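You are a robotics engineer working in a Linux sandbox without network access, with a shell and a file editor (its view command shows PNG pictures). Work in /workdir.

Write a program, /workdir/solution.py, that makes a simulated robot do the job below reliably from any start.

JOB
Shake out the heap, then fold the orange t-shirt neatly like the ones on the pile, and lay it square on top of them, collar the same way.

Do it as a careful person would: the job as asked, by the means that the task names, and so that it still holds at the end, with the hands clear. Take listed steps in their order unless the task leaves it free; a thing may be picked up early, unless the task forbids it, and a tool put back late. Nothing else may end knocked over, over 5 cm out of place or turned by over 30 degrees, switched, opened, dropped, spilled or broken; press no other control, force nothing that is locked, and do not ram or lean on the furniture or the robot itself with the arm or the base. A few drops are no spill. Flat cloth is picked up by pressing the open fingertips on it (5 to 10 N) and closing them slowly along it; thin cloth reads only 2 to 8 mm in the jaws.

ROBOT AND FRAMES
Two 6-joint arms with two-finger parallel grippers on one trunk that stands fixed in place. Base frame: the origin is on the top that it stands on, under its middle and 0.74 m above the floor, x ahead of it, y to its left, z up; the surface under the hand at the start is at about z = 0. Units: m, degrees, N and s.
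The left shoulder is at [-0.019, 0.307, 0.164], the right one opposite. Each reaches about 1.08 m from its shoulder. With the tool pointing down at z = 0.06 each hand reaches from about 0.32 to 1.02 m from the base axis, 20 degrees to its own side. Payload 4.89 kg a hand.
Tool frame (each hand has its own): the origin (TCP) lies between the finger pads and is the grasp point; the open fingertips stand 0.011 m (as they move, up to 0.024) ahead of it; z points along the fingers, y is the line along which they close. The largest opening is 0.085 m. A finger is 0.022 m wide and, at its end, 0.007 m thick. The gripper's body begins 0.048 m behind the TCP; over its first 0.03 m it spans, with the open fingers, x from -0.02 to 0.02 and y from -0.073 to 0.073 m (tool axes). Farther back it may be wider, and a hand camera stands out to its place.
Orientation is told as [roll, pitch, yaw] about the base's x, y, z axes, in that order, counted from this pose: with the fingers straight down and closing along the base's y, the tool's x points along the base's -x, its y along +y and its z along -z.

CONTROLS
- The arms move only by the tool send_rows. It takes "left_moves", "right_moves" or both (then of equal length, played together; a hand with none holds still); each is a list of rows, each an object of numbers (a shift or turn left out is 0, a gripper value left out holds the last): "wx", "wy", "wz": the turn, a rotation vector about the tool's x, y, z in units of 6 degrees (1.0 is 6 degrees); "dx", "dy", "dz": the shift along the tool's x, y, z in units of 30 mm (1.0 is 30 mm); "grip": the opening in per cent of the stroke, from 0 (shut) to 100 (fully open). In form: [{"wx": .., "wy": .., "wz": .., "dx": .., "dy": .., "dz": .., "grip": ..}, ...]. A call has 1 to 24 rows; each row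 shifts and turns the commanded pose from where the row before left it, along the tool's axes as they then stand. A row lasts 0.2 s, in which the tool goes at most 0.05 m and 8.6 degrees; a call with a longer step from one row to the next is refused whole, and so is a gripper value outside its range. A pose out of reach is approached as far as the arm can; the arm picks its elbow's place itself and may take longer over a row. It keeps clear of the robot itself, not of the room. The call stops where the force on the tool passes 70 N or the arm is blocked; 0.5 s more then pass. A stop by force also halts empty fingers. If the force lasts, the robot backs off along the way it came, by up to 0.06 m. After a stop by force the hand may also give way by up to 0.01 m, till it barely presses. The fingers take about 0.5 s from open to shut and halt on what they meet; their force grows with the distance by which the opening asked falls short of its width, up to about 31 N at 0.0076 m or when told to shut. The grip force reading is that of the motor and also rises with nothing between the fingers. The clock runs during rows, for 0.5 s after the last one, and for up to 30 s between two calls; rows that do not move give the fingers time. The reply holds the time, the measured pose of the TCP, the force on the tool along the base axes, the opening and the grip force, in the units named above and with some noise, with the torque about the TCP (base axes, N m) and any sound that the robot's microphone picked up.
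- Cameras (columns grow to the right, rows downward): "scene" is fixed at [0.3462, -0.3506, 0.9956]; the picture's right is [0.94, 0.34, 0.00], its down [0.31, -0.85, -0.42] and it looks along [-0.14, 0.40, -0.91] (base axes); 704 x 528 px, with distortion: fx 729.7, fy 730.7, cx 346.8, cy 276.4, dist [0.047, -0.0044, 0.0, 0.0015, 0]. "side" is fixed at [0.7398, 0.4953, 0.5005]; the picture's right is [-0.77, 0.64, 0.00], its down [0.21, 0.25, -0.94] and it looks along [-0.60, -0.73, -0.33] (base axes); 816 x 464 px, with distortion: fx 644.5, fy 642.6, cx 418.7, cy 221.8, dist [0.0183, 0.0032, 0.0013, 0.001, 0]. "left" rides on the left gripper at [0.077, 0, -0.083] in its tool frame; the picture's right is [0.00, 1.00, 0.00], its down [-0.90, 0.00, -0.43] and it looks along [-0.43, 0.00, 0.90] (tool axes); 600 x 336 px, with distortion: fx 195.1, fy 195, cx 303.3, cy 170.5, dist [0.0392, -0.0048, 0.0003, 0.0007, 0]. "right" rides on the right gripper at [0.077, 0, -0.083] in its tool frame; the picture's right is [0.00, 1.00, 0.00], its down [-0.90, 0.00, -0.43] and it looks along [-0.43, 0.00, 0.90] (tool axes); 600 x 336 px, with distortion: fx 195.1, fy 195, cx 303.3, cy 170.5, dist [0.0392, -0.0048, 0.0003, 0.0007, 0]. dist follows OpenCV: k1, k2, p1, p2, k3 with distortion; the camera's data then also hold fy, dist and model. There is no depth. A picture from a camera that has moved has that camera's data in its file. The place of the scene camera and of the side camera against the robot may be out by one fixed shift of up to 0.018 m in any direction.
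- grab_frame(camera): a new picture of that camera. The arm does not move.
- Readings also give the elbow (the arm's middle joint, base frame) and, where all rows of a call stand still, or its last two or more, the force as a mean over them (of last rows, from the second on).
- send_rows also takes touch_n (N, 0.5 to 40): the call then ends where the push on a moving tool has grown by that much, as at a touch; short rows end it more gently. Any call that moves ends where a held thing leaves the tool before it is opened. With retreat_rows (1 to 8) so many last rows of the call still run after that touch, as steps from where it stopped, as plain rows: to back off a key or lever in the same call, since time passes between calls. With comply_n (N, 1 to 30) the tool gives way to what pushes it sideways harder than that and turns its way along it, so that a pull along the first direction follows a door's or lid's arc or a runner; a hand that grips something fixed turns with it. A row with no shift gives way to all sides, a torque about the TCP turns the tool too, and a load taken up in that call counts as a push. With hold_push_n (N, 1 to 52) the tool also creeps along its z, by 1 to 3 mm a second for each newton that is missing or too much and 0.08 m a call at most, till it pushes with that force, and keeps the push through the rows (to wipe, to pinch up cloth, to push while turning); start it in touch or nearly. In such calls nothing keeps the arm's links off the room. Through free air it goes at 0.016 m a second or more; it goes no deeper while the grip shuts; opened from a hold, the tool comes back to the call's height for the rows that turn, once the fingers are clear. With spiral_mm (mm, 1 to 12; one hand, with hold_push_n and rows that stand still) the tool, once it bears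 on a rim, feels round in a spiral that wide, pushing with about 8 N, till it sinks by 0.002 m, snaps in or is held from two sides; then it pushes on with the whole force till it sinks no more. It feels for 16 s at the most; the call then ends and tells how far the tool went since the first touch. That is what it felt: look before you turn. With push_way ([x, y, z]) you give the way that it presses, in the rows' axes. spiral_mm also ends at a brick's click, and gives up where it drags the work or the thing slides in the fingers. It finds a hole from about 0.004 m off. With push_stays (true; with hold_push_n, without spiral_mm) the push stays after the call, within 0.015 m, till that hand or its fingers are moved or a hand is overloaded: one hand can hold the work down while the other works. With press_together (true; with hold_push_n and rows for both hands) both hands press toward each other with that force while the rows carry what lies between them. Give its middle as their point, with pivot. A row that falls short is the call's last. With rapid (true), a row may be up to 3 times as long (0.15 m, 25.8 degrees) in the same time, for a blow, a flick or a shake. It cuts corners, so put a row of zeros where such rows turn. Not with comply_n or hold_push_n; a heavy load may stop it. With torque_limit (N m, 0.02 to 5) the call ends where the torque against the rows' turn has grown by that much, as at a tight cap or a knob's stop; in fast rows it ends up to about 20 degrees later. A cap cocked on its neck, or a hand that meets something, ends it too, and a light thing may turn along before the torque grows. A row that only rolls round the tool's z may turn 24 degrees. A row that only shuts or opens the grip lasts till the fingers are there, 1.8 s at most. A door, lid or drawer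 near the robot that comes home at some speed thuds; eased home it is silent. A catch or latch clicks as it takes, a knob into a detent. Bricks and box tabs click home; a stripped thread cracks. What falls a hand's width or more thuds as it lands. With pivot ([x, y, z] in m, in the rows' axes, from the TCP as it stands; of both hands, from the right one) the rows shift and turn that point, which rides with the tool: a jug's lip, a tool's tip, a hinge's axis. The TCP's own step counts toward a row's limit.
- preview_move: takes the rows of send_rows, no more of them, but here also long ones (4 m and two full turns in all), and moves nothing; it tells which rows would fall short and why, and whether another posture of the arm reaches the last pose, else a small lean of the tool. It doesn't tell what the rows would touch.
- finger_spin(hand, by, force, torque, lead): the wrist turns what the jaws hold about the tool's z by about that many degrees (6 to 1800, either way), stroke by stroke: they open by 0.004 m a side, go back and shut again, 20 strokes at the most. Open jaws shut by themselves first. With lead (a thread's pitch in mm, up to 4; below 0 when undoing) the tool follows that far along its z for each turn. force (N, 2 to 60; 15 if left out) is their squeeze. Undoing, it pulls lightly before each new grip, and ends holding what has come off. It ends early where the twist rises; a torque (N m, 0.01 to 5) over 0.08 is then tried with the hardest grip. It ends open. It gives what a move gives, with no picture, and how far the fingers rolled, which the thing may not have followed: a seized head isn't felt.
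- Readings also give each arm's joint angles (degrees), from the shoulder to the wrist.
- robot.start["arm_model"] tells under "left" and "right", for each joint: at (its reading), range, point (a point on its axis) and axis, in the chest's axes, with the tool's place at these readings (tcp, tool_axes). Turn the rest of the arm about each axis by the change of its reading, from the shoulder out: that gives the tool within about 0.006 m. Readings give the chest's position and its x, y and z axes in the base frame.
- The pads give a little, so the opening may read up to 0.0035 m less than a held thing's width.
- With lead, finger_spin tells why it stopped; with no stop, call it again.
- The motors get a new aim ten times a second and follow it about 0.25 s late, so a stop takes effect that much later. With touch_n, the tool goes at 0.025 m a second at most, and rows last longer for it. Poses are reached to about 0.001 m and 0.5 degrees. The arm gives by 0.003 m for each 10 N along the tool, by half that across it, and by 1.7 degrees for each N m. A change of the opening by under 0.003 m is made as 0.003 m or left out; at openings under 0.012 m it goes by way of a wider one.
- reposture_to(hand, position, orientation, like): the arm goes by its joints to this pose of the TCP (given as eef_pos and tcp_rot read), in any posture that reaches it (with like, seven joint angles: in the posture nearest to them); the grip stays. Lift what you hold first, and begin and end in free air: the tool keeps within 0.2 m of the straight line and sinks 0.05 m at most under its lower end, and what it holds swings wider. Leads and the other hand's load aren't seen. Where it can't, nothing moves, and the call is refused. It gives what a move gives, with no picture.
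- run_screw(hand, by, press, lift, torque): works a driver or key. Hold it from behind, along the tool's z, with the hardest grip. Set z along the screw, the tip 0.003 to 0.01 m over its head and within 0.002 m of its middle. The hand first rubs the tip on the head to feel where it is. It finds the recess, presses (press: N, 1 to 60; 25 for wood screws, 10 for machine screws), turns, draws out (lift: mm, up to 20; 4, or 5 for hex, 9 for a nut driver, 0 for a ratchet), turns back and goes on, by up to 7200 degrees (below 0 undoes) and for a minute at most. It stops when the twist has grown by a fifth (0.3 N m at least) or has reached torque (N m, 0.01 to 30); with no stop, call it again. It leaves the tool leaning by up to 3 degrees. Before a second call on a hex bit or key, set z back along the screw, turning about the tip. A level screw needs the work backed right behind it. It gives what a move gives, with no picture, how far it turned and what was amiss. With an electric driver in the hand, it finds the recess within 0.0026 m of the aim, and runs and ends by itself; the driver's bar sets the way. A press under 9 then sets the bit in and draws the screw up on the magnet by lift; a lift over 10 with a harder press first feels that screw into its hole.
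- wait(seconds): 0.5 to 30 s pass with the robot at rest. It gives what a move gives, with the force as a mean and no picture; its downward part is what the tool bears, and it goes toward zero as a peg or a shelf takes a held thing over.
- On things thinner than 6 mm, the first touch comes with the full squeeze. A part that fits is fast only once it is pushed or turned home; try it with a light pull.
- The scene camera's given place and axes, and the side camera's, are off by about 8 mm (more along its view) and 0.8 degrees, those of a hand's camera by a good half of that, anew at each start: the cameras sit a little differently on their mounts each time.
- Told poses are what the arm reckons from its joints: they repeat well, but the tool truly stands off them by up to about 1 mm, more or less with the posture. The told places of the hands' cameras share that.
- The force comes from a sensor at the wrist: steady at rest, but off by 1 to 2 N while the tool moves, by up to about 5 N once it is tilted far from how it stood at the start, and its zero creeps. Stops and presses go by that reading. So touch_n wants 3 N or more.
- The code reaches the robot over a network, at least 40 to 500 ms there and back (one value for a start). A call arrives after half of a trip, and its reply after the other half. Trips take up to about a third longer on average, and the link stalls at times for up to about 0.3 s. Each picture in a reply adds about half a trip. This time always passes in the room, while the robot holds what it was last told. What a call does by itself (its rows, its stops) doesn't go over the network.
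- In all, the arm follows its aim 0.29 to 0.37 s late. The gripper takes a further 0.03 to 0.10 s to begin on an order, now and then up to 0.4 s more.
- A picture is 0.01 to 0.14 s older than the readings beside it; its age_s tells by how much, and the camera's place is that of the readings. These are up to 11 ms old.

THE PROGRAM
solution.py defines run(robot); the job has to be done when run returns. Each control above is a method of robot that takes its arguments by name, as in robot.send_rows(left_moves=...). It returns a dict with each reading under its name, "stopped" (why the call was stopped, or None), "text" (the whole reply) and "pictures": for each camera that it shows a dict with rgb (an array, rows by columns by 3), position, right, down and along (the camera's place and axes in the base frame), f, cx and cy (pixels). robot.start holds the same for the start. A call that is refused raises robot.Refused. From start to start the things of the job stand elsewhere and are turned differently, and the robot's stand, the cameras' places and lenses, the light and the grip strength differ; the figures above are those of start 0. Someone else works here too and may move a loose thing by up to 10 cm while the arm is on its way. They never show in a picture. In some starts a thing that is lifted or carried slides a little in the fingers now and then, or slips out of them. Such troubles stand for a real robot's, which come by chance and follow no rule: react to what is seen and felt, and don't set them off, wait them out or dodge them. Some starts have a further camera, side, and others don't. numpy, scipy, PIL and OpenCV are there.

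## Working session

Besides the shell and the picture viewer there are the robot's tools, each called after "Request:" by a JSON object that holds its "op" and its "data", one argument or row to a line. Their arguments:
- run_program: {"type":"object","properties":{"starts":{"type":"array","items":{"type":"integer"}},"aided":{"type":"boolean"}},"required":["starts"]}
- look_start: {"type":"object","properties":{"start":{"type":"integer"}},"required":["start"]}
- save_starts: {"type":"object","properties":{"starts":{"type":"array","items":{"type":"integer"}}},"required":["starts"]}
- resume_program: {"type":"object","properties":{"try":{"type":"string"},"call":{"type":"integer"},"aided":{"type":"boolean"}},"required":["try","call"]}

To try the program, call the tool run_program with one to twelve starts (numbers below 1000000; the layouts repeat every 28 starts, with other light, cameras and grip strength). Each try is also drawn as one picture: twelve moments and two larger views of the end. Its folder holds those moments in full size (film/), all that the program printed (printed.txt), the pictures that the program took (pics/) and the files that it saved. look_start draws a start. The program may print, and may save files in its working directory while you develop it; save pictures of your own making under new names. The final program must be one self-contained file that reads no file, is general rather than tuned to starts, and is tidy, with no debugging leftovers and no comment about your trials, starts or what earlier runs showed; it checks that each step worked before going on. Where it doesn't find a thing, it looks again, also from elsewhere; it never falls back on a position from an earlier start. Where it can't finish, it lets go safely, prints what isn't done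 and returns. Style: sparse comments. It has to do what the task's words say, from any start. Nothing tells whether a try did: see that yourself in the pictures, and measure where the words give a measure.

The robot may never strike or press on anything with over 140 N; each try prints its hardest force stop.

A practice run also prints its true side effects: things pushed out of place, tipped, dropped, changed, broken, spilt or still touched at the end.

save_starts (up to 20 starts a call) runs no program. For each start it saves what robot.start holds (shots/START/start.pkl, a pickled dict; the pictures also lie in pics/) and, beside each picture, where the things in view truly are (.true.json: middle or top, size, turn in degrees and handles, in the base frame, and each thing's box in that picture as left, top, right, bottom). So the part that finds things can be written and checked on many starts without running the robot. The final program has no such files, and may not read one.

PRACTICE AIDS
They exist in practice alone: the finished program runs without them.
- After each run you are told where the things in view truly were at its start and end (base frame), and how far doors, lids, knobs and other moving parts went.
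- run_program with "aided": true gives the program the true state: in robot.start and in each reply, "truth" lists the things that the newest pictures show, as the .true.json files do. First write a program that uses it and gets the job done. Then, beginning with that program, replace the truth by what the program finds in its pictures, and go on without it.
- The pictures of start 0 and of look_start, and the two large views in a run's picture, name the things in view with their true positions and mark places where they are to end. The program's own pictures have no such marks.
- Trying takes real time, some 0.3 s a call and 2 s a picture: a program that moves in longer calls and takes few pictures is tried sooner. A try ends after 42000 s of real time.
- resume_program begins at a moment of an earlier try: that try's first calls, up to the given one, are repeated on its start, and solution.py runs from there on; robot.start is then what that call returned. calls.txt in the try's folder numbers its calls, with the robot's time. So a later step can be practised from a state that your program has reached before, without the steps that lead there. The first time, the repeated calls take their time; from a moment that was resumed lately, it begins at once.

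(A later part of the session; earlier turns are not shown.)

View /workdir/v/fin.jpg

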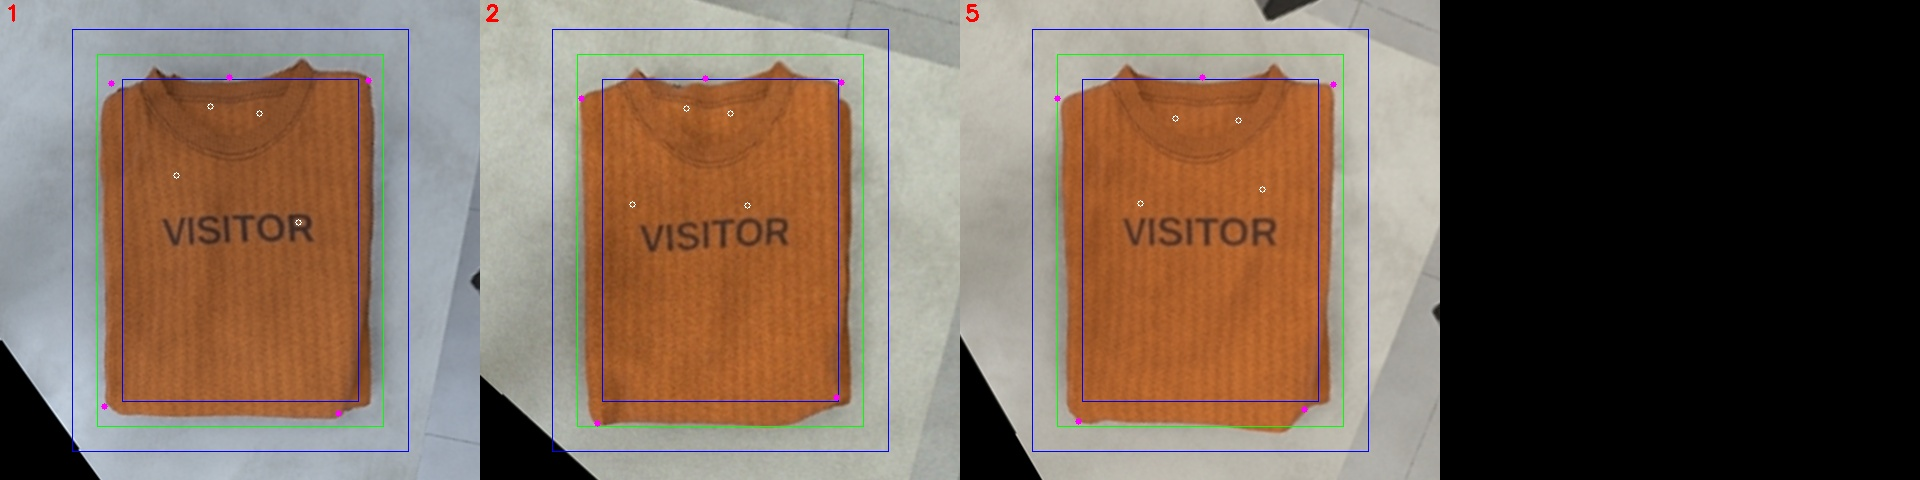

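```bash
cd /workdir; wc -l dev/*.py; cat dev/p_kin.py dev/p_rig.py
```

```text
    62 dev/d1.py
    27 dev/dbg.py
    11 dev/e1.py
    48 dev/e2.py
   189 dev/e3.py
    22 dev/fin.py
    22 dev/idx.py
    11 dev/lay.py
    52 dev/lib0.py
    21 dev/m1.py
    42 dev/mock.py
     6 dev/o1.py
    10 dev/o2.py
     9 dev/o3.py
    21 dev/ov.py
   162 dev/p_hand.py
   298 dev/p_job.py
   164 dev/p_kin.py
   263 dev/p_rig.py
   228 dev/p_rig_old.py
   196 dev/p_see.py
    39 dev/p_see_old.py
    11 dev/s2.py
     9 dev/show.py
   633 dev/sol_006.py
  1173 dev/sol_007.py
    12 dev/stage.py
    16 dev/t1.py
    12 dev/t2.py
    19 dev/t3.py
    17 dev/t4.py
    22 dev/t5.py
    14 dev/t6.py
    18 dev/t7.py
    32 dev/u.py
  3891 total
import itertools

import numpy as np
import cv2
from scipy import ndimage, optimize, stats
from scipy.spatial.transform import Rotation

HANDS = ("left", "right")
OTHER = {"left": "right", "right": "left"}
UP = np.array([0.0, 0.0, 1.0])
TOOL_DOWN = np.diag([-1.0, 1.0, -1.0])


class Failed(Exception):
    """A step did not work out."""


class Missed(Failed):
    """A pinch came up empty."""


def unit(v):
    v = np.asarray(v, float)
    return v / max(np.linalg.norm(v), 1e-9)


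def at(xy, z=0.0):
    return np.array([xy[0], xy[1], z], float)


def heading(degrees):
    return np.array([np.cos(np.radians(degrees)), np.sin(np.radians(degrees)), 0.0])


def bearing(v):
    return np.degrees(np.arctan2(v[1], v[0]))


def wrapped(degrees, around=0.0):
    return (degrees - around + 180) % 360 - 180 + around


def spin(axis, degrees):
    return Rotation.from_rotvec(unit(axis) * np.radians(degrees)).as_matrix()


def turn_between(a, b):
    return np.degrees(np.arccos(np.clip((np.trace(a.T @ b) - 1) / 2, -1, 1)))


def down(yaw):
    return spin(UP, yaw) @ TOOL_DOWN


def blend(a, b, t):
    turn = Rotation.from_matrix(a[1].T @ b[1]).as_rotvec()
    return a[0] + (b[0] - a[0]) * t, a[1] @ Rotation.from_rotvec(turn * t).as_matrix()


# ---------------------------------------------------------------- kinematics

def gaps(a, b):
    """Distances between two lists of capsules (start, end, radius)."""
    p, d = a[:, None, :3], (a[:, 3:6] - a[:, :3])[:, None]
    q, e = b[None, :, :3], (b[:, 3:6] - b[:, :3])[None]
    r = p - q
    dd, ee, de = (d * d).sum(2) + 1e-9, (e * e).sum(2) + 1e-9, (d * e).sum(2)
    dr, er = (d * r).sum(2), (e * r).sum(2)
    s = np.clip((de * er - dr * ee) / (dd * ee - de * de + 1e-12), 0, 1)
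    t = np.clip((de * s + er) / ee, 0, 1)
    s = np.clip((de * t - dr) / dd, 0, 1)
    return np.linalg.norm(r + d * s[..., None] - e * t[..., None], axis=2) - a[:, None, 6] - b[None, :, 6]


def capsules(*items):
    return np.array([[*a, *b, r] for a, b, r in items], float).reshape(-1, 7)


def swollen(bodies, by):
    return bodies + np.array([0, 0, 0, 0, 0, 0, by])


MAST = capsules(((0, 0, 0), (0, 0, 0.04), 0.05), ((0.045, 0, 0.08), (-0.1, 0, 0.08), 0.035),
                ((-0.01, 0, 0.1), (-0.2, 0, 1.0), 0.03), ((-0.19, -0.04, 1.0), (-0.19, 0.04, 1.0), 0.07))


class Arm:
    UPPER, FORE, OFFSET, WRIST, HAND = 0.425, 0.392, 0.134, 0.1, 0.242

    def __init__(self, model, chest):
        self.base = np.array(model["point"][0]) + chest
        self.side = np.sign(self.base[1])
        self.low, self.high = np.delete(np.array(model["range"], float), 2, 0).T

    def _plane(self, pan):
        out = heading(-self.side * pan)
        return out, self.side * np.array([out[1], -out[0], 0.0])

    def chain(self, q):
        out, inward = self._plane(q[0])
        angles = np.radians([q[1], q[1] + q[2], q[1] + q[2] - q[3] + 90, q[1] + q[2] - q[3] + 180])
        upper, fore, link, normal = np.outer(np.sin(angles), out) + np.outer(np.cos(angles), UP)
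        elbow = self.base + 0.007 * inward + self.UPPER * upper
        wrist1 = elbow + self.FORE * fore
        wrist2 = wrist1 + (self.OFFSET - 0.007) * inward
        wrist3 = wrist2 + self.WRIST * link
        bend, roll = np.radians(q[4]), np.radians(q[5])
        z = normal * np.sin(bend) + inward * np.cos(bend)
        across = inward * np.sin(bend) - normal * np.cos(bend)
        x = -link * np.cos(roll) + across * np.sin(roll)
        y = self.side * (link * np.sin(roll) + across * np.cos(roll)) * -1
        return inward, link, elbow, wrist1, wrist2, wrist3, wrist3 + self.HAND * z, np.column_stack([x, y, z])

    def pose(self, q):
        return self.chain(q)[-2:]

    def solve(self, p, axes, margin=3.0):
        """Joint angles with the elbow up, or None."""
        z = axes[:, 2]
        centre = p - self.HAND * z - self.base
        radius = np.hypot(centre[0], centre[1])
        if radius < self.OFFSET + 0.03:
            return None
        pan = -self.side * np.degrees(np.arctan2(centre[1], centre[0])) - np.degrees(np.arcsin(self.OFFSET / radius))
        out, inward = self._plane(pan)
        bend = np.degrees(np.arccos(np.clip(z @ inward, -1, 1)))
        if not 14 < bend < 166:
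            return None
        slope = np.arctan2(z @ out, z[2]) % (2 * np.pi) - np.pi / 2
        link = np.sin(slope) * out + np.cos(slope) * UP
        r, h = centre @ out - self.WRIST * np.sin(slope), centre[2] - self.WRIST * np.cos(slope)
        c = (r * r + h * h - self.UPPER ** 2 - self.FORE ** 2) / (2 * self.UPPER * self.FORE)
        if abs(c) > 0.985:
            return None
        elbow = np.arccos(c)
        lift = np.arctan2(r, h) - np.arctan2(self.FORE * np.sin(elbow), self.UPPER + self.FORE * c)
        across = unit(inward - z * (z @ inward))
        roll = np.arctan2(axes[:, 0] @ across, -axes[:, 0] @ link)
        q = np.array([pan, *np.degrees([lift, elbow, lift + elbow - slope + np.pi / 2]), bend, np.degrees(roll)])
        return q if np.all(q > self.low + margin) and np.all(q < self.high - margin) else None

    def body(self, q, opening=0.085):
        inward, link, elbow, wrist1, wrist2, wrist3, p, axes = self.chain(q)
        x, y, z = axes.T
        spread = (0.015 + 0.4 * opening) * y
        return capsules(
            (at(self.base, 0.0), at(self.base, 0.17), 0.072),
            (self.base, self.base + 0.15 * inward, 0.064),
            (self.base + 0.138 * inward, elbow + 0.131 * inward, 0.056),
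            (elbow + 0.14 * inward, elbow, 0.064),
            (elbow, wrist1, 0.045),
            (wrist1 - 0.01 * inward, wrist2, 0.046),
            (wrist2 - 0.015 * link, wrist3, 0.046),
            (wrist3 - 0.015 * z, p - 0.11 * z, 0.048),
            (p + 0.088 * x - 0.1 * z, p + 0.03 * x - 0.12 * z, 0.025),
            (p - 0.06 * z + spread, p - 0.06 * z - spread, 0.026),
            (p + opening / 2 * y, p - opening / 2 * y, 0.012))

    def room(self, q, opening=0.085, things=MAST, floor=0.0):
        """Least clearance of this arm from itself, the table and the given capsules."""
        body = self.body(q, opening)
        own = min(gaps(body[:3], body[5:]).min(), gaps(body[3:5], body[7:]).min() + 0.02)
        table = (np.minimum(body[3:10, 2], body[3:10, 5]) - body[3:10, 6]).min() - floor
        return min(own, gaps(body[2:], things).min(), table + 0.015)


# -------------------------------------------------------------------- motion

NIP = 0.02      # from the TCP to where pinched cloth leaves the fingers
APART = 0.018   # extra room between the two arms


class Rig:
    """Both arms: checked paths are queued as poses and sent as rows."""

    def __init__(self, robot):
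        self.robot = robot
        chest = np.array(robot.start["chest position"])
        self.arm = {h: Arm(robot.start["arm_model"][h], chest) for h in HANDS}
        self.queue, self.upright = [], {}
        self.things, self.floor = MAST, 0.0
        self.random = np.random.default_rng(0)
        self._read(robot.start)
        self.grip = {h: 100.0 * min(self.opening(h) / 0.085, 1) for h in HANDS}

    def _read(self, reply):
        self.reply = reply
        self.pose = {h: (np.array(reply[h + "_eef_pos"], float),
                         Rotation.from_euler("xyz", reply[h + "_tcp_rot"], degrees=True).as_matrix() @ TOOL_DOWN)
                     for h in HANDS}
        self.sent = dict(self.pose)
        self.q = {h: np.delete(np.array(reply[h + "_joint angles"], float), 2) for h in HANDS}

    def opening(self, hand):
        return self.reply[hand + "_opening"]

    def force(self, hand):
        return np.array(self.reply[hand + "_wrist_force"], float)

    def tip(self, hand):
        return self.pose[hand][0] + NIP * self.pose[hand][1][:, 2]

    def holds(self, hand):
        return self.grip[hand] == 0 and self.opening(hand) > 0.0008

    def body(self, hand, q=None):
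        return self.arm[hand].body(self.q[hand] if q is None else q, self.grip[hand] * 0.00085)

    def room(self, q, moving=HANDS, extra=None):
        things = self.things if extra is None else np.vstack([self.things, extra])
        width = {h: self.grip[h] * 0.00085 for h in HANDS}
        between = gaps(*(self.body(h, q[h]) for h in HANDS)).min() - APART
        return min(between, *(self.arm[h].room(q[h], width[h], things, self.floor) for h in moving))

    def joints(self, poses, least=0.005):
        """Joint angles of both arms for these poses, or None where out of reach or too tight."""
        q = dict(self.q)
        for h, pose in poses.items():
            q[h] = self.arm[h].solve(*pose)
            if q[h] is None:
                return None
        return q if self.room(q, tuple(poses)) > least else None

    def _push(self, steps, rapid):
        for poses, q in steps:
            self.pose, self.q = {**self.pose, **poses}, q
            self.queue.append((rapid, {h: (*pose, self.grip[h]) for h, pose in poses.items()}))

    def _rows(self, hand, steps):
        p, axes = self.sent[hand]
        for step in steps:
            if hand not in step:
                yield {"dx": 0.0}
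                continue
            shift = axes.T @ (step[hand][0] - p) / 0.03
            turn = Rotation.from_matrix(axes.T @ step[hand][1]).as_rotvec(degrees=True) / 6
            p, axes, grip = step[hand]
            yield dict(zip(("dx", "dy", "dz", "wx", "wy", "wz", "grip"), map(float, (*shift, *turn, grip))))

    def play(self, **options):
        """Send what is queued; tells why it stopped early, if it did."""
        runs = [list(run) for moving, run in itertools.groupby(self.queue, bool) if moving]
        self.queue, chunks = [], []
        for run in runs:
            calls = -(-len(run) // 24)
            chunks += [run[k * len(run) // calls:(k + 1) * len(run) // calls] for k in range(calls)]
        for chunk in chunks:
            steps = [step for _, step in chunk]
            moves = {h + "_moves": list(self._rows(h, steps)) for h in HANDS if any(h in step for step in steps)}
            if any(rapid for rapid, _ in chunk):
                moves["rapid"] = True
            self._read(self.robot.send_rows(**moves, **options))
            if self.reply["stopped"]:
                return self.reply["stopped"]
        return None

    def send(self):
        stopped = self.play()
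        if stopped:
            raise Failed(stopped)

    def possible(self, action):
        """Plan an action without moving, to see whether the arms can do it."""
        saved = dict(self.pose), dict(self.q), dict(self.grip), dict(self.upright), list(self.queue)
        try:
            action()
            return True
        except Failed:
            return False
        finally:
            self.pose, self.q, self.grip, self.upright, self.queue = saved

    @staticmethod
    def _spaced(samples, step, turn):
        """Pick evenly spaced samples (poses, joints) so that no row is too long."""
        cost = [max(max(np.linalg.norm(b[0][h][0] - a[0][h][0]) / step, turn_between(a[0][h][1], b[0][h][1]) / turn,
                        np.abs(b[1][h] - a[1][h]).max() / (turn + 8)) for h in b[0])
                for a, b in zip(samples, samples[1:])]
        total = np.concatenate([[0], np.cumsum(np.maximum(cost, 1e-6))])
        count = max(int(np.ceil(total[-1] - 1e-6)), 1)
        picked = []
        for place in np.interp(np.linspace(0, total[-1], count + 1)[1:], total, np.arange(len(total))):
            k = min(int(place), len(samples) - 2)
            a, b, t = samples[k], samples[k + 1], place - k
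            picked.append(({h: blend(a[0][h], b[0][h], t) for h in b[0]}, {h: a[1][h] + t * (b[1][h] - a[1][h]) for h in HANDS}))
        return picked

    def trace(self, waypoints, start=None, least=0.005):
        """Samples along straight lines through the waypoints ({hand: pose}), or None."""
        here = start or {h: self.pose[h] for h in waypoints[0]}
        samples = [(here, self.q if start is None else self.joints(start, least))]
        if samples[0][1] is None:
            return None
        least = min(least, self.room(samples[0][1], tuple(here)) - 0.002)
        for goal in waypoints:
            count = 1 + int(max(np.linalg.norm(goal[h][0] - here[h][0]) / 0.03 + turn_between(goal[h][1], here[h][1]) / 8 for h in goal))
            for k in range(1, count + 1):
                poses = {h: blend(here[h], goal[h], k / count) for h in goal}
                q = self.joints(poses, least)
                if q is None or max(np.abs(q[h] - samples[-1][1][h]).max() for h in HANDS) > 45:
                    return None
                samples.append((poses, q))
            here = goal
        return samples

    def glide(self, *waypoints, speed=0.24):
        samples = self.trace(waypoints)
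        if samples is None:
            raise Failed("no clear path")
        rapid = speed > 0.245
        self._push(self._spaced(samples, speed * 0.2, 20 if rapid else 8.2), rapid)

    def travel(self, goals, avoid=None, speed=0.5):
        """Move in joint space round all obstacles to the given poses."""
        end = self.joints(goals)
        if end is None:
            raise Failed("pose out of reach")
        moving = tuple(goals)

        def room(q):
            return min(self.room(q, moving, avoid), *(self.arm[h].pose(q[h])[0][2] - 0.04 for h in moving))

        least = min(0.03, room(self.q) - 0.004, room(end) - 0.004)

        def leg(a, b):
            count = 2 + int(max(np.abs(b[h] - a[h]).max() for h in moving) / 3)
            path = [{h: a[h] + (b[h] - a[h]) * k / count for h in HANDS} for k in range(1, count + 1)]
            return path if all(room(q) > least for q in path[count // 2::-1] + path[count // 2:]) else None

        path = leg(self.q, end)
        for attempt in range(600):
            if path:
                break
            via = [dict(self.q), dict(self.q)]
            for h in moving:
                detour = self.random.normal(size=6) * (8 + attempt / 12) * np.array([1, 1, 1, 1, 0.5, 0.5])
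                for q, t in zip(via, np.sort(self.random.uniform(0, 1, 2))):
                    q[h] = np.clip(self.q[h] + t * (end[h] - self.q[h]) + detour, self.arm[h].low + 5, self.arm[h].high - 5)
                    q[h][2], q[h][4] = max(q[h][2], 22), np.clip(q[h][4], 20, 160)
            if all(room(q) > least for q in via):
                first = leg(self.q, via[0])
                last = first and leg(via[1], end)
                middle = last and leg(*via)
                path = middle and first + middle + last
        if not path:
            raise Failed("no way round")
        samples = [({h: self.arm[h].pose(q[h]) for h in moving}, q) for q in [self.q] + path]
        samples[0], samples[-1] = ({h: self.pose[h] for h in moving}, self.q), (goals, end)
        rapid = speed > 0.245
        self._push(self._spaced(samples, speed * 0.2, 20 if rapid else 8.2), rapid)

    def pause(self, rows, hands=HANDS):
        self._push([({h: self.pose[h] for h in hands}, self.q)] * rows, False)

    def settle(self):
        """End the call here, which leaves the cloth a moment to come to rest."""
        self.queue.append(None)

    def look(self, camera):
        self.send()
        return self.framed(self.robot.grab_frame(camera=camera)["pictures"], camera)

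    def framed(self, pictures, camera):
        """A picture, with the parts of the robot that may stand in it."""
        bodies = [self.body(h)[:7 if h == camera else None] for h in HANDS]
        return dict(pictures[camera], bodies=np.vstack(bodies))

    def strain(self, hand, pose, things):
        """How awkward a pose is, with its joint angles; infinite where it cannot be taken."""
        arm = self.arm[hand]
        q = arm.solve(*pose, margin=6)
        if q is None:
            return np.inf, None
        room = arm.room(q, self.grip[hand] * 0.00085, things, self.floor)
        if room < 0.008:
            return np.inf, None
        short = np.array([(0.035 - room) / 0.012, (36 - q[2]) / 8, (abs(q[4] - 90) - 50) / 10, (abs(q[5]) - 145) / 12])
        return (np.maximum(short, 0) ** 2).sum(), q

    def _tilts(self, hand, path, others):
        """The cheapest way to lean the tool along a path of upright poses."""
        arm = self.arm[hand]
        layer = [(0.0, self.pose[hand], self.q[hand], None)]
        for (p, axes), other in zip(path, others):
            out = unit(at(p - arm.base))
            things = self.things if other is None else np.vstack([self.things, other])
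            before = np.array([node[2] for node in layer])
            spent = np.array([node[0] for node in layer])
            fresh = []
            for sideways in (0, -25, 25):
                for tilt in range(-36, 121, 12):
                    leaning = spin(np.cross(out, UP), tilt) @ spin(out, sideways) @ axes
                    pose = p - NIP * leaning[:, 2], leaning
                    cost, q = self.strain(hand, pose, things)
                    if q is not None:
                        total = spent + (((before - q) / 35) ** 2).sum(1)
                        cost += ((tilt / 50) ** 2 + (sideways / 35) ** 2) * (4 if p[2] < 0.12 else 1)
                        fresh.append((total.min() + cost, pose, q, layer[total.argmin()]))
            if not fresh:
                return None
            layer = fresh
        node, nodes = min(layer, key=lambda n: n[0]), []
        while node[3] is not None:
            nodes.insert(0, node)
            node = node[3]
        return nodes

    def steer(self, paths, speed=0.24):
        """Lead the fingertips along paths of upright poses, leaning each tool as far as reach and room ask."""
        count = len(next(iter(paths.values())))
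        for order in (list(paths), list(paths)[::-1]):
            plan = {}
            for h in order:
                o = OTHER[h]
                if o in plan:
                    others = [swollen(self.body(o, node[2]), APART) for node in plan[o]]
                else:
                    others = [None if o in paths else swollen(self.body(o), APART)] * count
                plan[h] = self._tilts(h, paths[h], others)
                if plan[h] is None:
                    break
            else:
                waypoints = [{h: plan[h][k][1] for h in paths} for k in range(count)]
                if self.trace(waypoints):
                    self.upright = {**self.upright, **{h: paths[h][-1][1] for h in paths}}
                    return self.glide(*waypoints, speed=speed)
        raise Failed("no clear path")
```

```bash
cd /workdir; cat dev/p_see.py dev/p_hand.py
```

```text
# -------------------------------------------------------------------- vision

CELL = 0.003
GRID = np.stack(np.meshgrid(np.arange(-0.3, 1.1, CELL), np.arange(-0.9, 0.9, CELL), indexing="ij"), -1)


def sample(image, xy):
    """Interpolated values of a map at base-frame places."""
    index = (np.asarray(xy)[..., :2] - GRID[0, 0]) / CELL
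    return ndimage.map_coordinates(np.asarray(image, np.float32), np.moveaxis(index, -1, 0), order=1)


def disc(radius):
    n = 2 * int(round(radius / CELL)) + 1
    return cv2.getStructuringElement(cv2.MORPH_ELLIPSE, (n, n))


def morph(mask, operation, radius):
    return cv2.morphologyEx(mask.astype(np.uint8), operation, disc(radius)) > 0


def smooth(image, sigma, weight=None):
    if weight is None:
        return cv2.GaussianBlur(image.astype(np.float32), (0, 0), sigma / CELL)
    return smooth(image * weight, sigma) / (smooth(weight, sigma) + 1e-4)


def patches(mask, least=0.004):
    """Connected parts of a map that cover at least that area, largest first."""
    labels, _ = ndimage.label(mask)
    sizes = np.bincount(labels.ravel())[1:] * CELL ** 2
    return [labels == k + 1 for k in np.argsort(-sizes) if sizes[k] >= least]


def project(pic, points):
    """Pixels of base-frame points, and their depth."""
    d = points - np.asarray(pic["position"])
    depth = d @ np.asarray(pic["along"])
    x, y = (d @ np.asarray(pic[k]) / np.maximum(depth, 1e-3) for k in ("right", "down"))
    k1, k2, p1, p2, k3 = pic.get("dist", np.zeros(5))
    r2 = np.minimum(x * x + y * y, 4.0)
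    gain = 1 + r2 * (k1 + r2 * (k2 + r2 * k3))
    u = (x * gain + 2 * p1 * x * y + p2 * (r2 + 2 * x * x)) * pic["f"] + pic["cx"]
    v = (y * gain + 2 * p2 * x * y + p1 * (r2 + 2 * y * y)) * pic.get("fy", pic["f"]) + pic["cy"]
    bad = (depth < 0.01) | (r2 >= 4)
    return np.where(bad, -9, u).astype(np.float32), np.where(bad, -9, v).astype(np.float32), depth


def shadow(pic, bodies):
    """The pixels that these capsules cover."""
    mask = np.zeros(pic["rgb"].shape[:2], np.uint8)
    for body in bodies:
        points = np.linspace(body[:3], body[3:6], 30)
        for u, v, depth, point in zip(*project(pic, points), points):
            if u != -9:
                slant = np.linalg.norm(point - pic["position"]) / depth
                cv2.circle(mask, (int(u), int(v)), int(min(pic["f"] * (body[6] + 0.006) * slant / depth, 300)), 1, -1)
    return mask > 0


class Chart:
    """A picture laid onto the level plane at height z: what is cloth, and what is seen at all."""

    def __init__(self, pic, z=0.004):
        rgb = pic["rgb"].astype(np.float32)
        light = rgb.mean(2)
        pale = (np.abs(rgb[..., 0] - rgb[..., 2]) < 0.25 * light) & (light > 60)
        pale &= light >= np.percentile(light[pale], 50) if pale.any() else True
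        rgb *= 180 / (np.median(rgb[pale], 0) if pale.sum() > 500 else 180)
        rgb = np.dstack([rgb, ~shadow(pic, pic.get("bodies", []))]).astype(np.float32)
        u, v, _ = project(pic, np.dstack([GRID, np.full(GRID.shape[:2], z)]))
        red, green, blue, free = np.moveaxis(cv2.remap(rgb, u, v, cv2.INTER_LINEAR), -1, 0)
        self.pic, self.red, self.blue, self.light = pic, red, blue, (red + green + blue) / 3
        self.warm = (red - blue) / (red + blue + 40)
        self.cloth = morph((self.warm > 0.25) & (red > 60), cv2.MORPH_OPEN, 0.003)
        self.cloth = morph(self.cloth, cv2.MORPH_CLOSE, 0.006)
        dark = morph((self.light < 85) & (self.warm < 0.15), cv2.MORPH_OPEN, 0.006)
        self.seen = (free > 0.99) & ~morph(dark, cv2.MORPH_DILATE, 0.009)
        self.bare = self.seen & ~self.cloth


def table_edge(charts):
    """The table's edge ahead of the robot: its outward direction and its distance."""
    slopes = []
    for chart in charts:
        clear = morph(chart.bare, cv2.MORPH_ERODE, 0.012)
        slopes.append(([g * clear for g in np.gradient(smooth(np.log(chart.light + 10), 0.004))], clear))
    near = (np.linalg.norm(GRID, axis=2) < 0.85) & (GRID[..., 0] > 0.05)
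    best = (0.0, None, None)
    for angle in np.arange(-80, 80.1, 0.5):
        normal = heading(angle)
        bins = np.clip((GRID[near] @ normal[:2] / CELL).round().astype(int), 0, None)
        steps = []
        for (gx, gy), clear in slopes:
            step = np.clip(-(gx[near] * normal[0] + gy[near] * normal[1]), -0.015, 0.015)
            step = np.bincount(bins, step, 300) / (np.bincount(bins, clear[near], 300) + 60)
            steps.append(ndimage.gaussian_filter1d(step, 1.0))
        score = np.sort(steps, 0)[-2] + 0.2 * np.mean(steps, 0)
        k = 90 + score[90:260].argmax()
        best = max(best, (score[k], normal, k * CELL), key=lambda b: b[0])
    return best


class Frame:
    """A place on the table with a forward direction; coordinates are (ahead, to the left, up)."""

    def __init__(self, origin, degrees, side=1):
        self.origin, self.angle = at(origin), degrees
        self.ahead, self.left = heading(degrees), side * heading(degrees + 90)

    def __call__(self, a=0.0, b=0.0, z=0.0):
        return self.origin + np.multiply.outer(a, self.ahead) + np.multiply.outer(b, self.left) + z * UP

    def local(self, xy):
        d = np.asarray(xy)[..., :2] - self.origin[:2]
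        return d @ self.ahead[:2], d @ self.left[:2]

    def box(self, a0, a1, b0, b1):
        a, b = self.local(GRID)
        return (a > a0) & (a < a1) & (b > b0) & (b < b1)


def find_print(chart, region, angles):
    """The chest print: how well it stands out, and a frame at its middle that looks along the shirt."""
    cloth = morph(chart.cloth & chart.seen, cv2.MORPH_ERODE, 0.009)
    tint = np.log((chart.blue + 12) / (chart.red + 12))
    ink = np.clip(tint - smooth(tint, 0.035, cloth * 1.0), -0.1, 0.3) * cloth
    window = np.stack(np.mgrid[-36:37, -36:37], -1) * CELL
    best = (-1.0, None)
    for angle in angles:
        a, b = Frame((0, 0), angle).local(window)
        band = np.clip((0.015 - np.abs(a)) / CELL, 0, 1)
        rim = ((np.abs(a) < 0.036) & (np.abs(b) < 0.1) & ((np.abs(a) > 0.018) | (np.abs(b) > 0.078))) * 1.0
        thirds = [band * (np.abs(b - middle) < 0.024) for middle in (-0.048, 0, 0.048)]
        parts = [cv2.filter2D(ink.astype(np.float32), -1, k / k.sum()) for k in thirds + [rim]]
        score = (np.mean(parts[:3], 0) + np.min(parts[:3], 0)) / 2 - parts[3]
        index = np.unravel_index((score * region).argmax(), score.shape)
        best = max(best, (score[index], Frame(GRID[index], angle)), key=lambda b: b[0])
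    return best


def fit_folded(cloth, bare, patch):
    """Fit a folded shirt's outline: misfit, a frame in its middle that looks to the collar, length, width."""
    inside = ndimage.distance_transform_edt(~bare) - ndimage.distance_transform_edt(bare)
    near = smooth(inside * CELL, 0.003)
    known = morph(cloth, cv2.MORPH_DILATE, 0.006) | bare
    hidden = morph(~known, cv2.MORPH_DILATE, 0.009)

    def residuals(x):
        a, b = x[3] / 2, x[4] / 2
        half = np.array([(-a, 0), (-a, b), (a - 0.028, b), (a, 0.073), (a - 0.02, 0.03), (a - 0.02, 0)])
        line = np.vstack([np.linspace(p, q, n, endpoint=False) for p, q, n in zip(half, half[1:], (10, 22, 7, 5, 2))])
        points = Frame(x[:2], x[2] * 300)(*np.vstack([line, line * [1, -1]]).T)
        return np.append(sample(near, points) * (1 - sample(hidden, points)), [x[3] - 0.35, x[4] - 0.28] * np.array(0.3))

    middle, (w, h), angle = cv2.minAreaRect(GRID[patch].astype(np.float32))
    fits = [optimize.least_squares(residuals, [*middle, (angle + turn) / 300, 0.35, 0.28], loss="soft_l1", f_scale=0.004,
                                   x_scale=0.01, max_nfev=25) for turn in (0, 90, 180, 270)]
    fits.sort(key=lambda f: f.cost)
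    x = fits[0].x
    return np.abs(fits[0].fun).mean(), Frame(x[:2], (x[2] * 300 + 180) % 360 - 180), x[3], x[4]


def merged(charts):
    """Cloth that no view contradicts, and table that some view shows bare."""
    bare = np.any([chart.bare for chart in charts], 0)
    return np.any([chart.cloth for chart in charts], 0) & ~bare, bare


def extreme(patch, merit):
    """The tip of a patch where a map is highest, and the way it points."""
    tip = GRID[patch & (merit > merit[patch].max() - 0.006)]
    tip = tip[np.linalg.norm(tip - GRID[patch][merit[patch].argmax()], axis=1) < 0.04].mean(0)
    behind = GRID[patch & (np.linalg.norm(GRID - tip, axis=2) < 0.05)].mean(0)
    return at(tip), unit(at(tip - behind))


def border(chart, starts, way, length):
    """How far from each start the cloth ends on bare table; NaN where that is not seen."""
    steps = np.arange(0, length, 0.001)
    points = starts[:, None] + steps[:, None] * way
    cloth, seen = sample(smooth(chart.cloth, 0.002), points) > 0.5, sample(chart.seen, points) > 0.5
    first = (~cloth).argmax(1)
    good = (first > 0) & seen[np.arange(len(first)), np.minimum(first + 5, len(steps) - 1)]
    return np.where(good, steps[first], np.nan)


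def line_fit(x, y):
    """Offset and slope of the straight line that most points lie on, or None."""
    x, y = x[np.isfinite(y)], y[np.isfinite(y)]
    if len(x) < 6:
        return None
    slope, offset = stats.siegelslopes(y, x)
    return offset, slope


# ------------------------------------------------------------- cloth handling

def fingertips(width):
    """How far the fingertips stand ahead of the TCP at this opening."""
    return np.sqrt(0.0575 ** 2 - (width / 2 - 0.005) ** 2) - 0.0335


class Hands(Rig):
    def __init__(self, robot):
        super().__init__(robot)
        self.bias = {h: np.zeros(3) for h in HANDS}

    def fingers(self, hands, width, rows=3):
        self.grip.update({h: width / 0.00085 for h in hands})
        self.pause(rows, hands)

    def photo(self, hand):
        pic = self.look(hand)
        return dict(pic, position=pic["position"] + self.pose[hand][1] @ self.bias[hand])

    def view_pose(self, hand, target, yaw, back=0.0, height=0.5):
        axes = spin(heading(yaw - 90), np.degrees(np.arctan2(back, height)) - 15) @ down(yaw)
        return at(target, height) - back * heading(yaw) - axes @ [0.077, 0, -0.083], axes

    def view(self, hand, target, yaws=None, avoid=None):
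        """Take a picture from above a place."""
        self.grip[hand] = 100.0
        things = np.vstack([self.things, swollen(self.body(OTHER[hand]), APART), capsules() if avoid is None else avoid])
        straight = bearing(at(target) - self.arm[hand].base)
        options = []
        for k, yaw in enumerate(straight + np.array([0, -30, 30, -60, 60, -90, 90]) if yaws is None else yaws):
            for back in (0.0, 0.08, 0.16, 0.24):
                pose = self.view_pose(hand, target, yaw, back)
                options.append((self.strain(hand, pose, things)[0] + 0.3 * k + (back / 0.07) ** 2, pose))
        self.travel({hand: min(options, key=lambda o: o[0])[1]}, avoid)
        return self.photo(hand)

    def park(self, hand):
        p = np.array([0.42, 0.5 * self.arm[hand].side, 0.38])
        self.travel({hand: (p, down(bearing(p - self.arm[hand].base)))})

    def carry(self, *legs, speed=0.24, square=True):
        """Lead held cloth through places; the jaws turn into line with it, or else keep their angle to it."""
        hands = list(legs[0])
        places = [{h: self.tip(h) for h in hands}]
        for leg in legs:
            here = places[-1]
            count = 1 + int(max(np.linalg.norm(leg[h] - here[h]) for h in hands) / 0.13)
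            places += [{h: here[h] + (leg[h] - here[h]) * k / count for h in hands} for k in range(1, count + 1)]
        paths = {}
        for h in hands:
            yaw, paths[h] = bearing(-self.upright[h][:, 0]), []
            for last, place in zip(places, places[1:]):
                out = bearing(place[h] - self.arm[h].base)
                line, before = (bearing(p[OTHER[h]] - p[h]) if len(hands) == 2 else out for p in (place, last))
                yaw = wrapped(yaw, out)
                yaw += np.clip(wrapped(line, out) - yaw, -30, 30) if square else wrapped(line - before)
                paths[h].append((place[h], down(yaw)))
        self.steer(paths, speed)

    def span(self):
        """The frame midway between both hands that has the left one on its left, and their distance."""
        left, right = self.tip("left"), self.tip("right")
        return Frame((left + right) / 2, bearing(left - right) - 90), np.linalg.norm(left - right)

    def bring(self, frame, width, *stations, **options):
        """Carry with both hands level and that far apart, through stations (ahead, height) in a frame."""
        here, apart = self.span()
        height, turn = self.tip("left")[2], frame.angle - here.angle
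        count = 1 + int(abs(wrapped(turn)) / 20)
        legs = []
        for t in np.arange(1, count) / count:
            between = Frame(here.origin + t * (frame(stations[0][0]) - here.origin), here.angle + t * wrapped(turn))
            half = (apart + t * (width - apart)) / 2
            legs.append({h: between(0, half * self.arm[h].side, height + t * (stations[0][1] - height)) for h in HANDS})
        legs += [{h: frame(a, width / 2 * self.arm[h].side, z) for h in HANDS} for a, z in stations]
        self.carry(*legs, **options)

    def lift(self, hands, by, speed=0.24):
        self.glide({h: (self.pose[h][0] + by * UP, self.pose[h][1]) for h in hands}, speed=speed)

    def shake(self, hands, times=2, depth=0.13):
        for by in (-depth, depth) * times:
            self.lift(hands, by, 0.72)
            self.pause(1, hands)

    def stretch(self):
        """Move both hands apart till the cloth between them is taut; gives their distance."""
        frame, width = self.span()
        slack = None
        while True:
            self.pause(2)
            self.send()
            pull = (self.force("right") - self.force("left")) @ frame.left / 2
            slack = pull if slack is None else slack
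            if pull - slack > 1.1 or width > 0.8:
                return width
            width += 0.035
            self.glide({h: (p + 0.0175 * self.arm[h].side * frame.left, axes) for h, (p, axes) in self.pose.items()})

    def grasps(self, spots, height, play):
        """Poses to pinch at the spots {hand: (place, closing direction)}, the best first."""
        options = {h: [] for h in spots}
        for h, (place, jaw) in spots.items():
            for flip, yaw, tilt in itertools.product((90, -90), (0, -play / 2, play / 2, -play, play), (0, -12, 12, -24, 24, -36, 36)):
                upright = down(bearing(jaw) + flip + yaw)
                axes = spin(upright[:, 1], tilt) @ upright
                pose = place + height * -axes[:, 2], axes
                cost, q = self.strain(h, pose, self.things)
                if q is not None:
                    if len(spots) == 2:
                        cost += 3 * (upright[:, 0] @ (spots[OTHER[h]][0] - place) > 0)
                    options[h].append((cost + (2 * yaw / play) ** 2 + (tilt / 18) ** 2 + (q[5] / 150) ** 2, pose, upright))
            options[h] = sorted(options[h], key=lambda o: o[0])[:25]
        for choice in sorted(itertools.product(*options.values()), key=lambda c: sum(o[0] for o in c)):
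            poses = {h: o[1] for h, o in zip(spots, choice)}
            if self.joints(poses) and self.joints({h: (p + 0.07 * UP, axes) for h, (p, axes) in poses.items()}):
                yield poses, {h: o[2] for h, o in zip(spots, choice)}

    def pinch(self, spots, width=0.055, play=30, then=None, feel=False, push=7, rows=5):
        """Press the open fingertips on the cloth and close them, in a way that lets `then` follow."""
        hands = tuple(spots)
        self.grip.update({h: width / 0.00085 for h in hands})
        tried = []
        for poses, upright in self.grasps(spots, fingertips(width) + 0.005, play):
            def rehearsal():
                self.grip.update({h: 0.0 for h in hands})
                self.pose, self.q, self.upright = {**self.pose, **poses}, self.joints(poses), {**self.upright, **upright}
                then()

            if sum(all(turn_between(upright[h], old[h]) < 90 for h in hands) for old in tried) < 2:
                if then is None or self.possible(rehearsal):
                    break
                tried.append(upright)
        else:
            raise Failed("the cloth lies out of reach")
        self.upright = {**self.upright, **upright}
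        self.travel({h: (p + 0.06 * UP, axes) for h, (p, axes) in poses.items()})
        if feel:
            self.send()
            self.glide(poses, speed=0.1)
            self.play(touch_n=4)
        else:
            self.glide(poses, speed=0.2)
            self.send()
        self.pause(2, hands)
        for _ in range(3):
            start = {h: min(self.opening(h), width) for h in hands}
            for k in range(rows)[::-1]:
                self.grip.update({h: start[h] / 0.00085 * k / rows for h in hands})
                self.pause(1, hands)
            if not self.play(hold_push_n=push):
                break
        if not all(self.holds(h) for h in hands):
            raise Missed("the fingers caught no cloth")

    def release(self, hands, width=0.05, rise=0.1):
        self.fingers(hands, width)
        self.send()
        self.carry({h: self.tip(h) + rise * UP for h in hands}, square=False)
```

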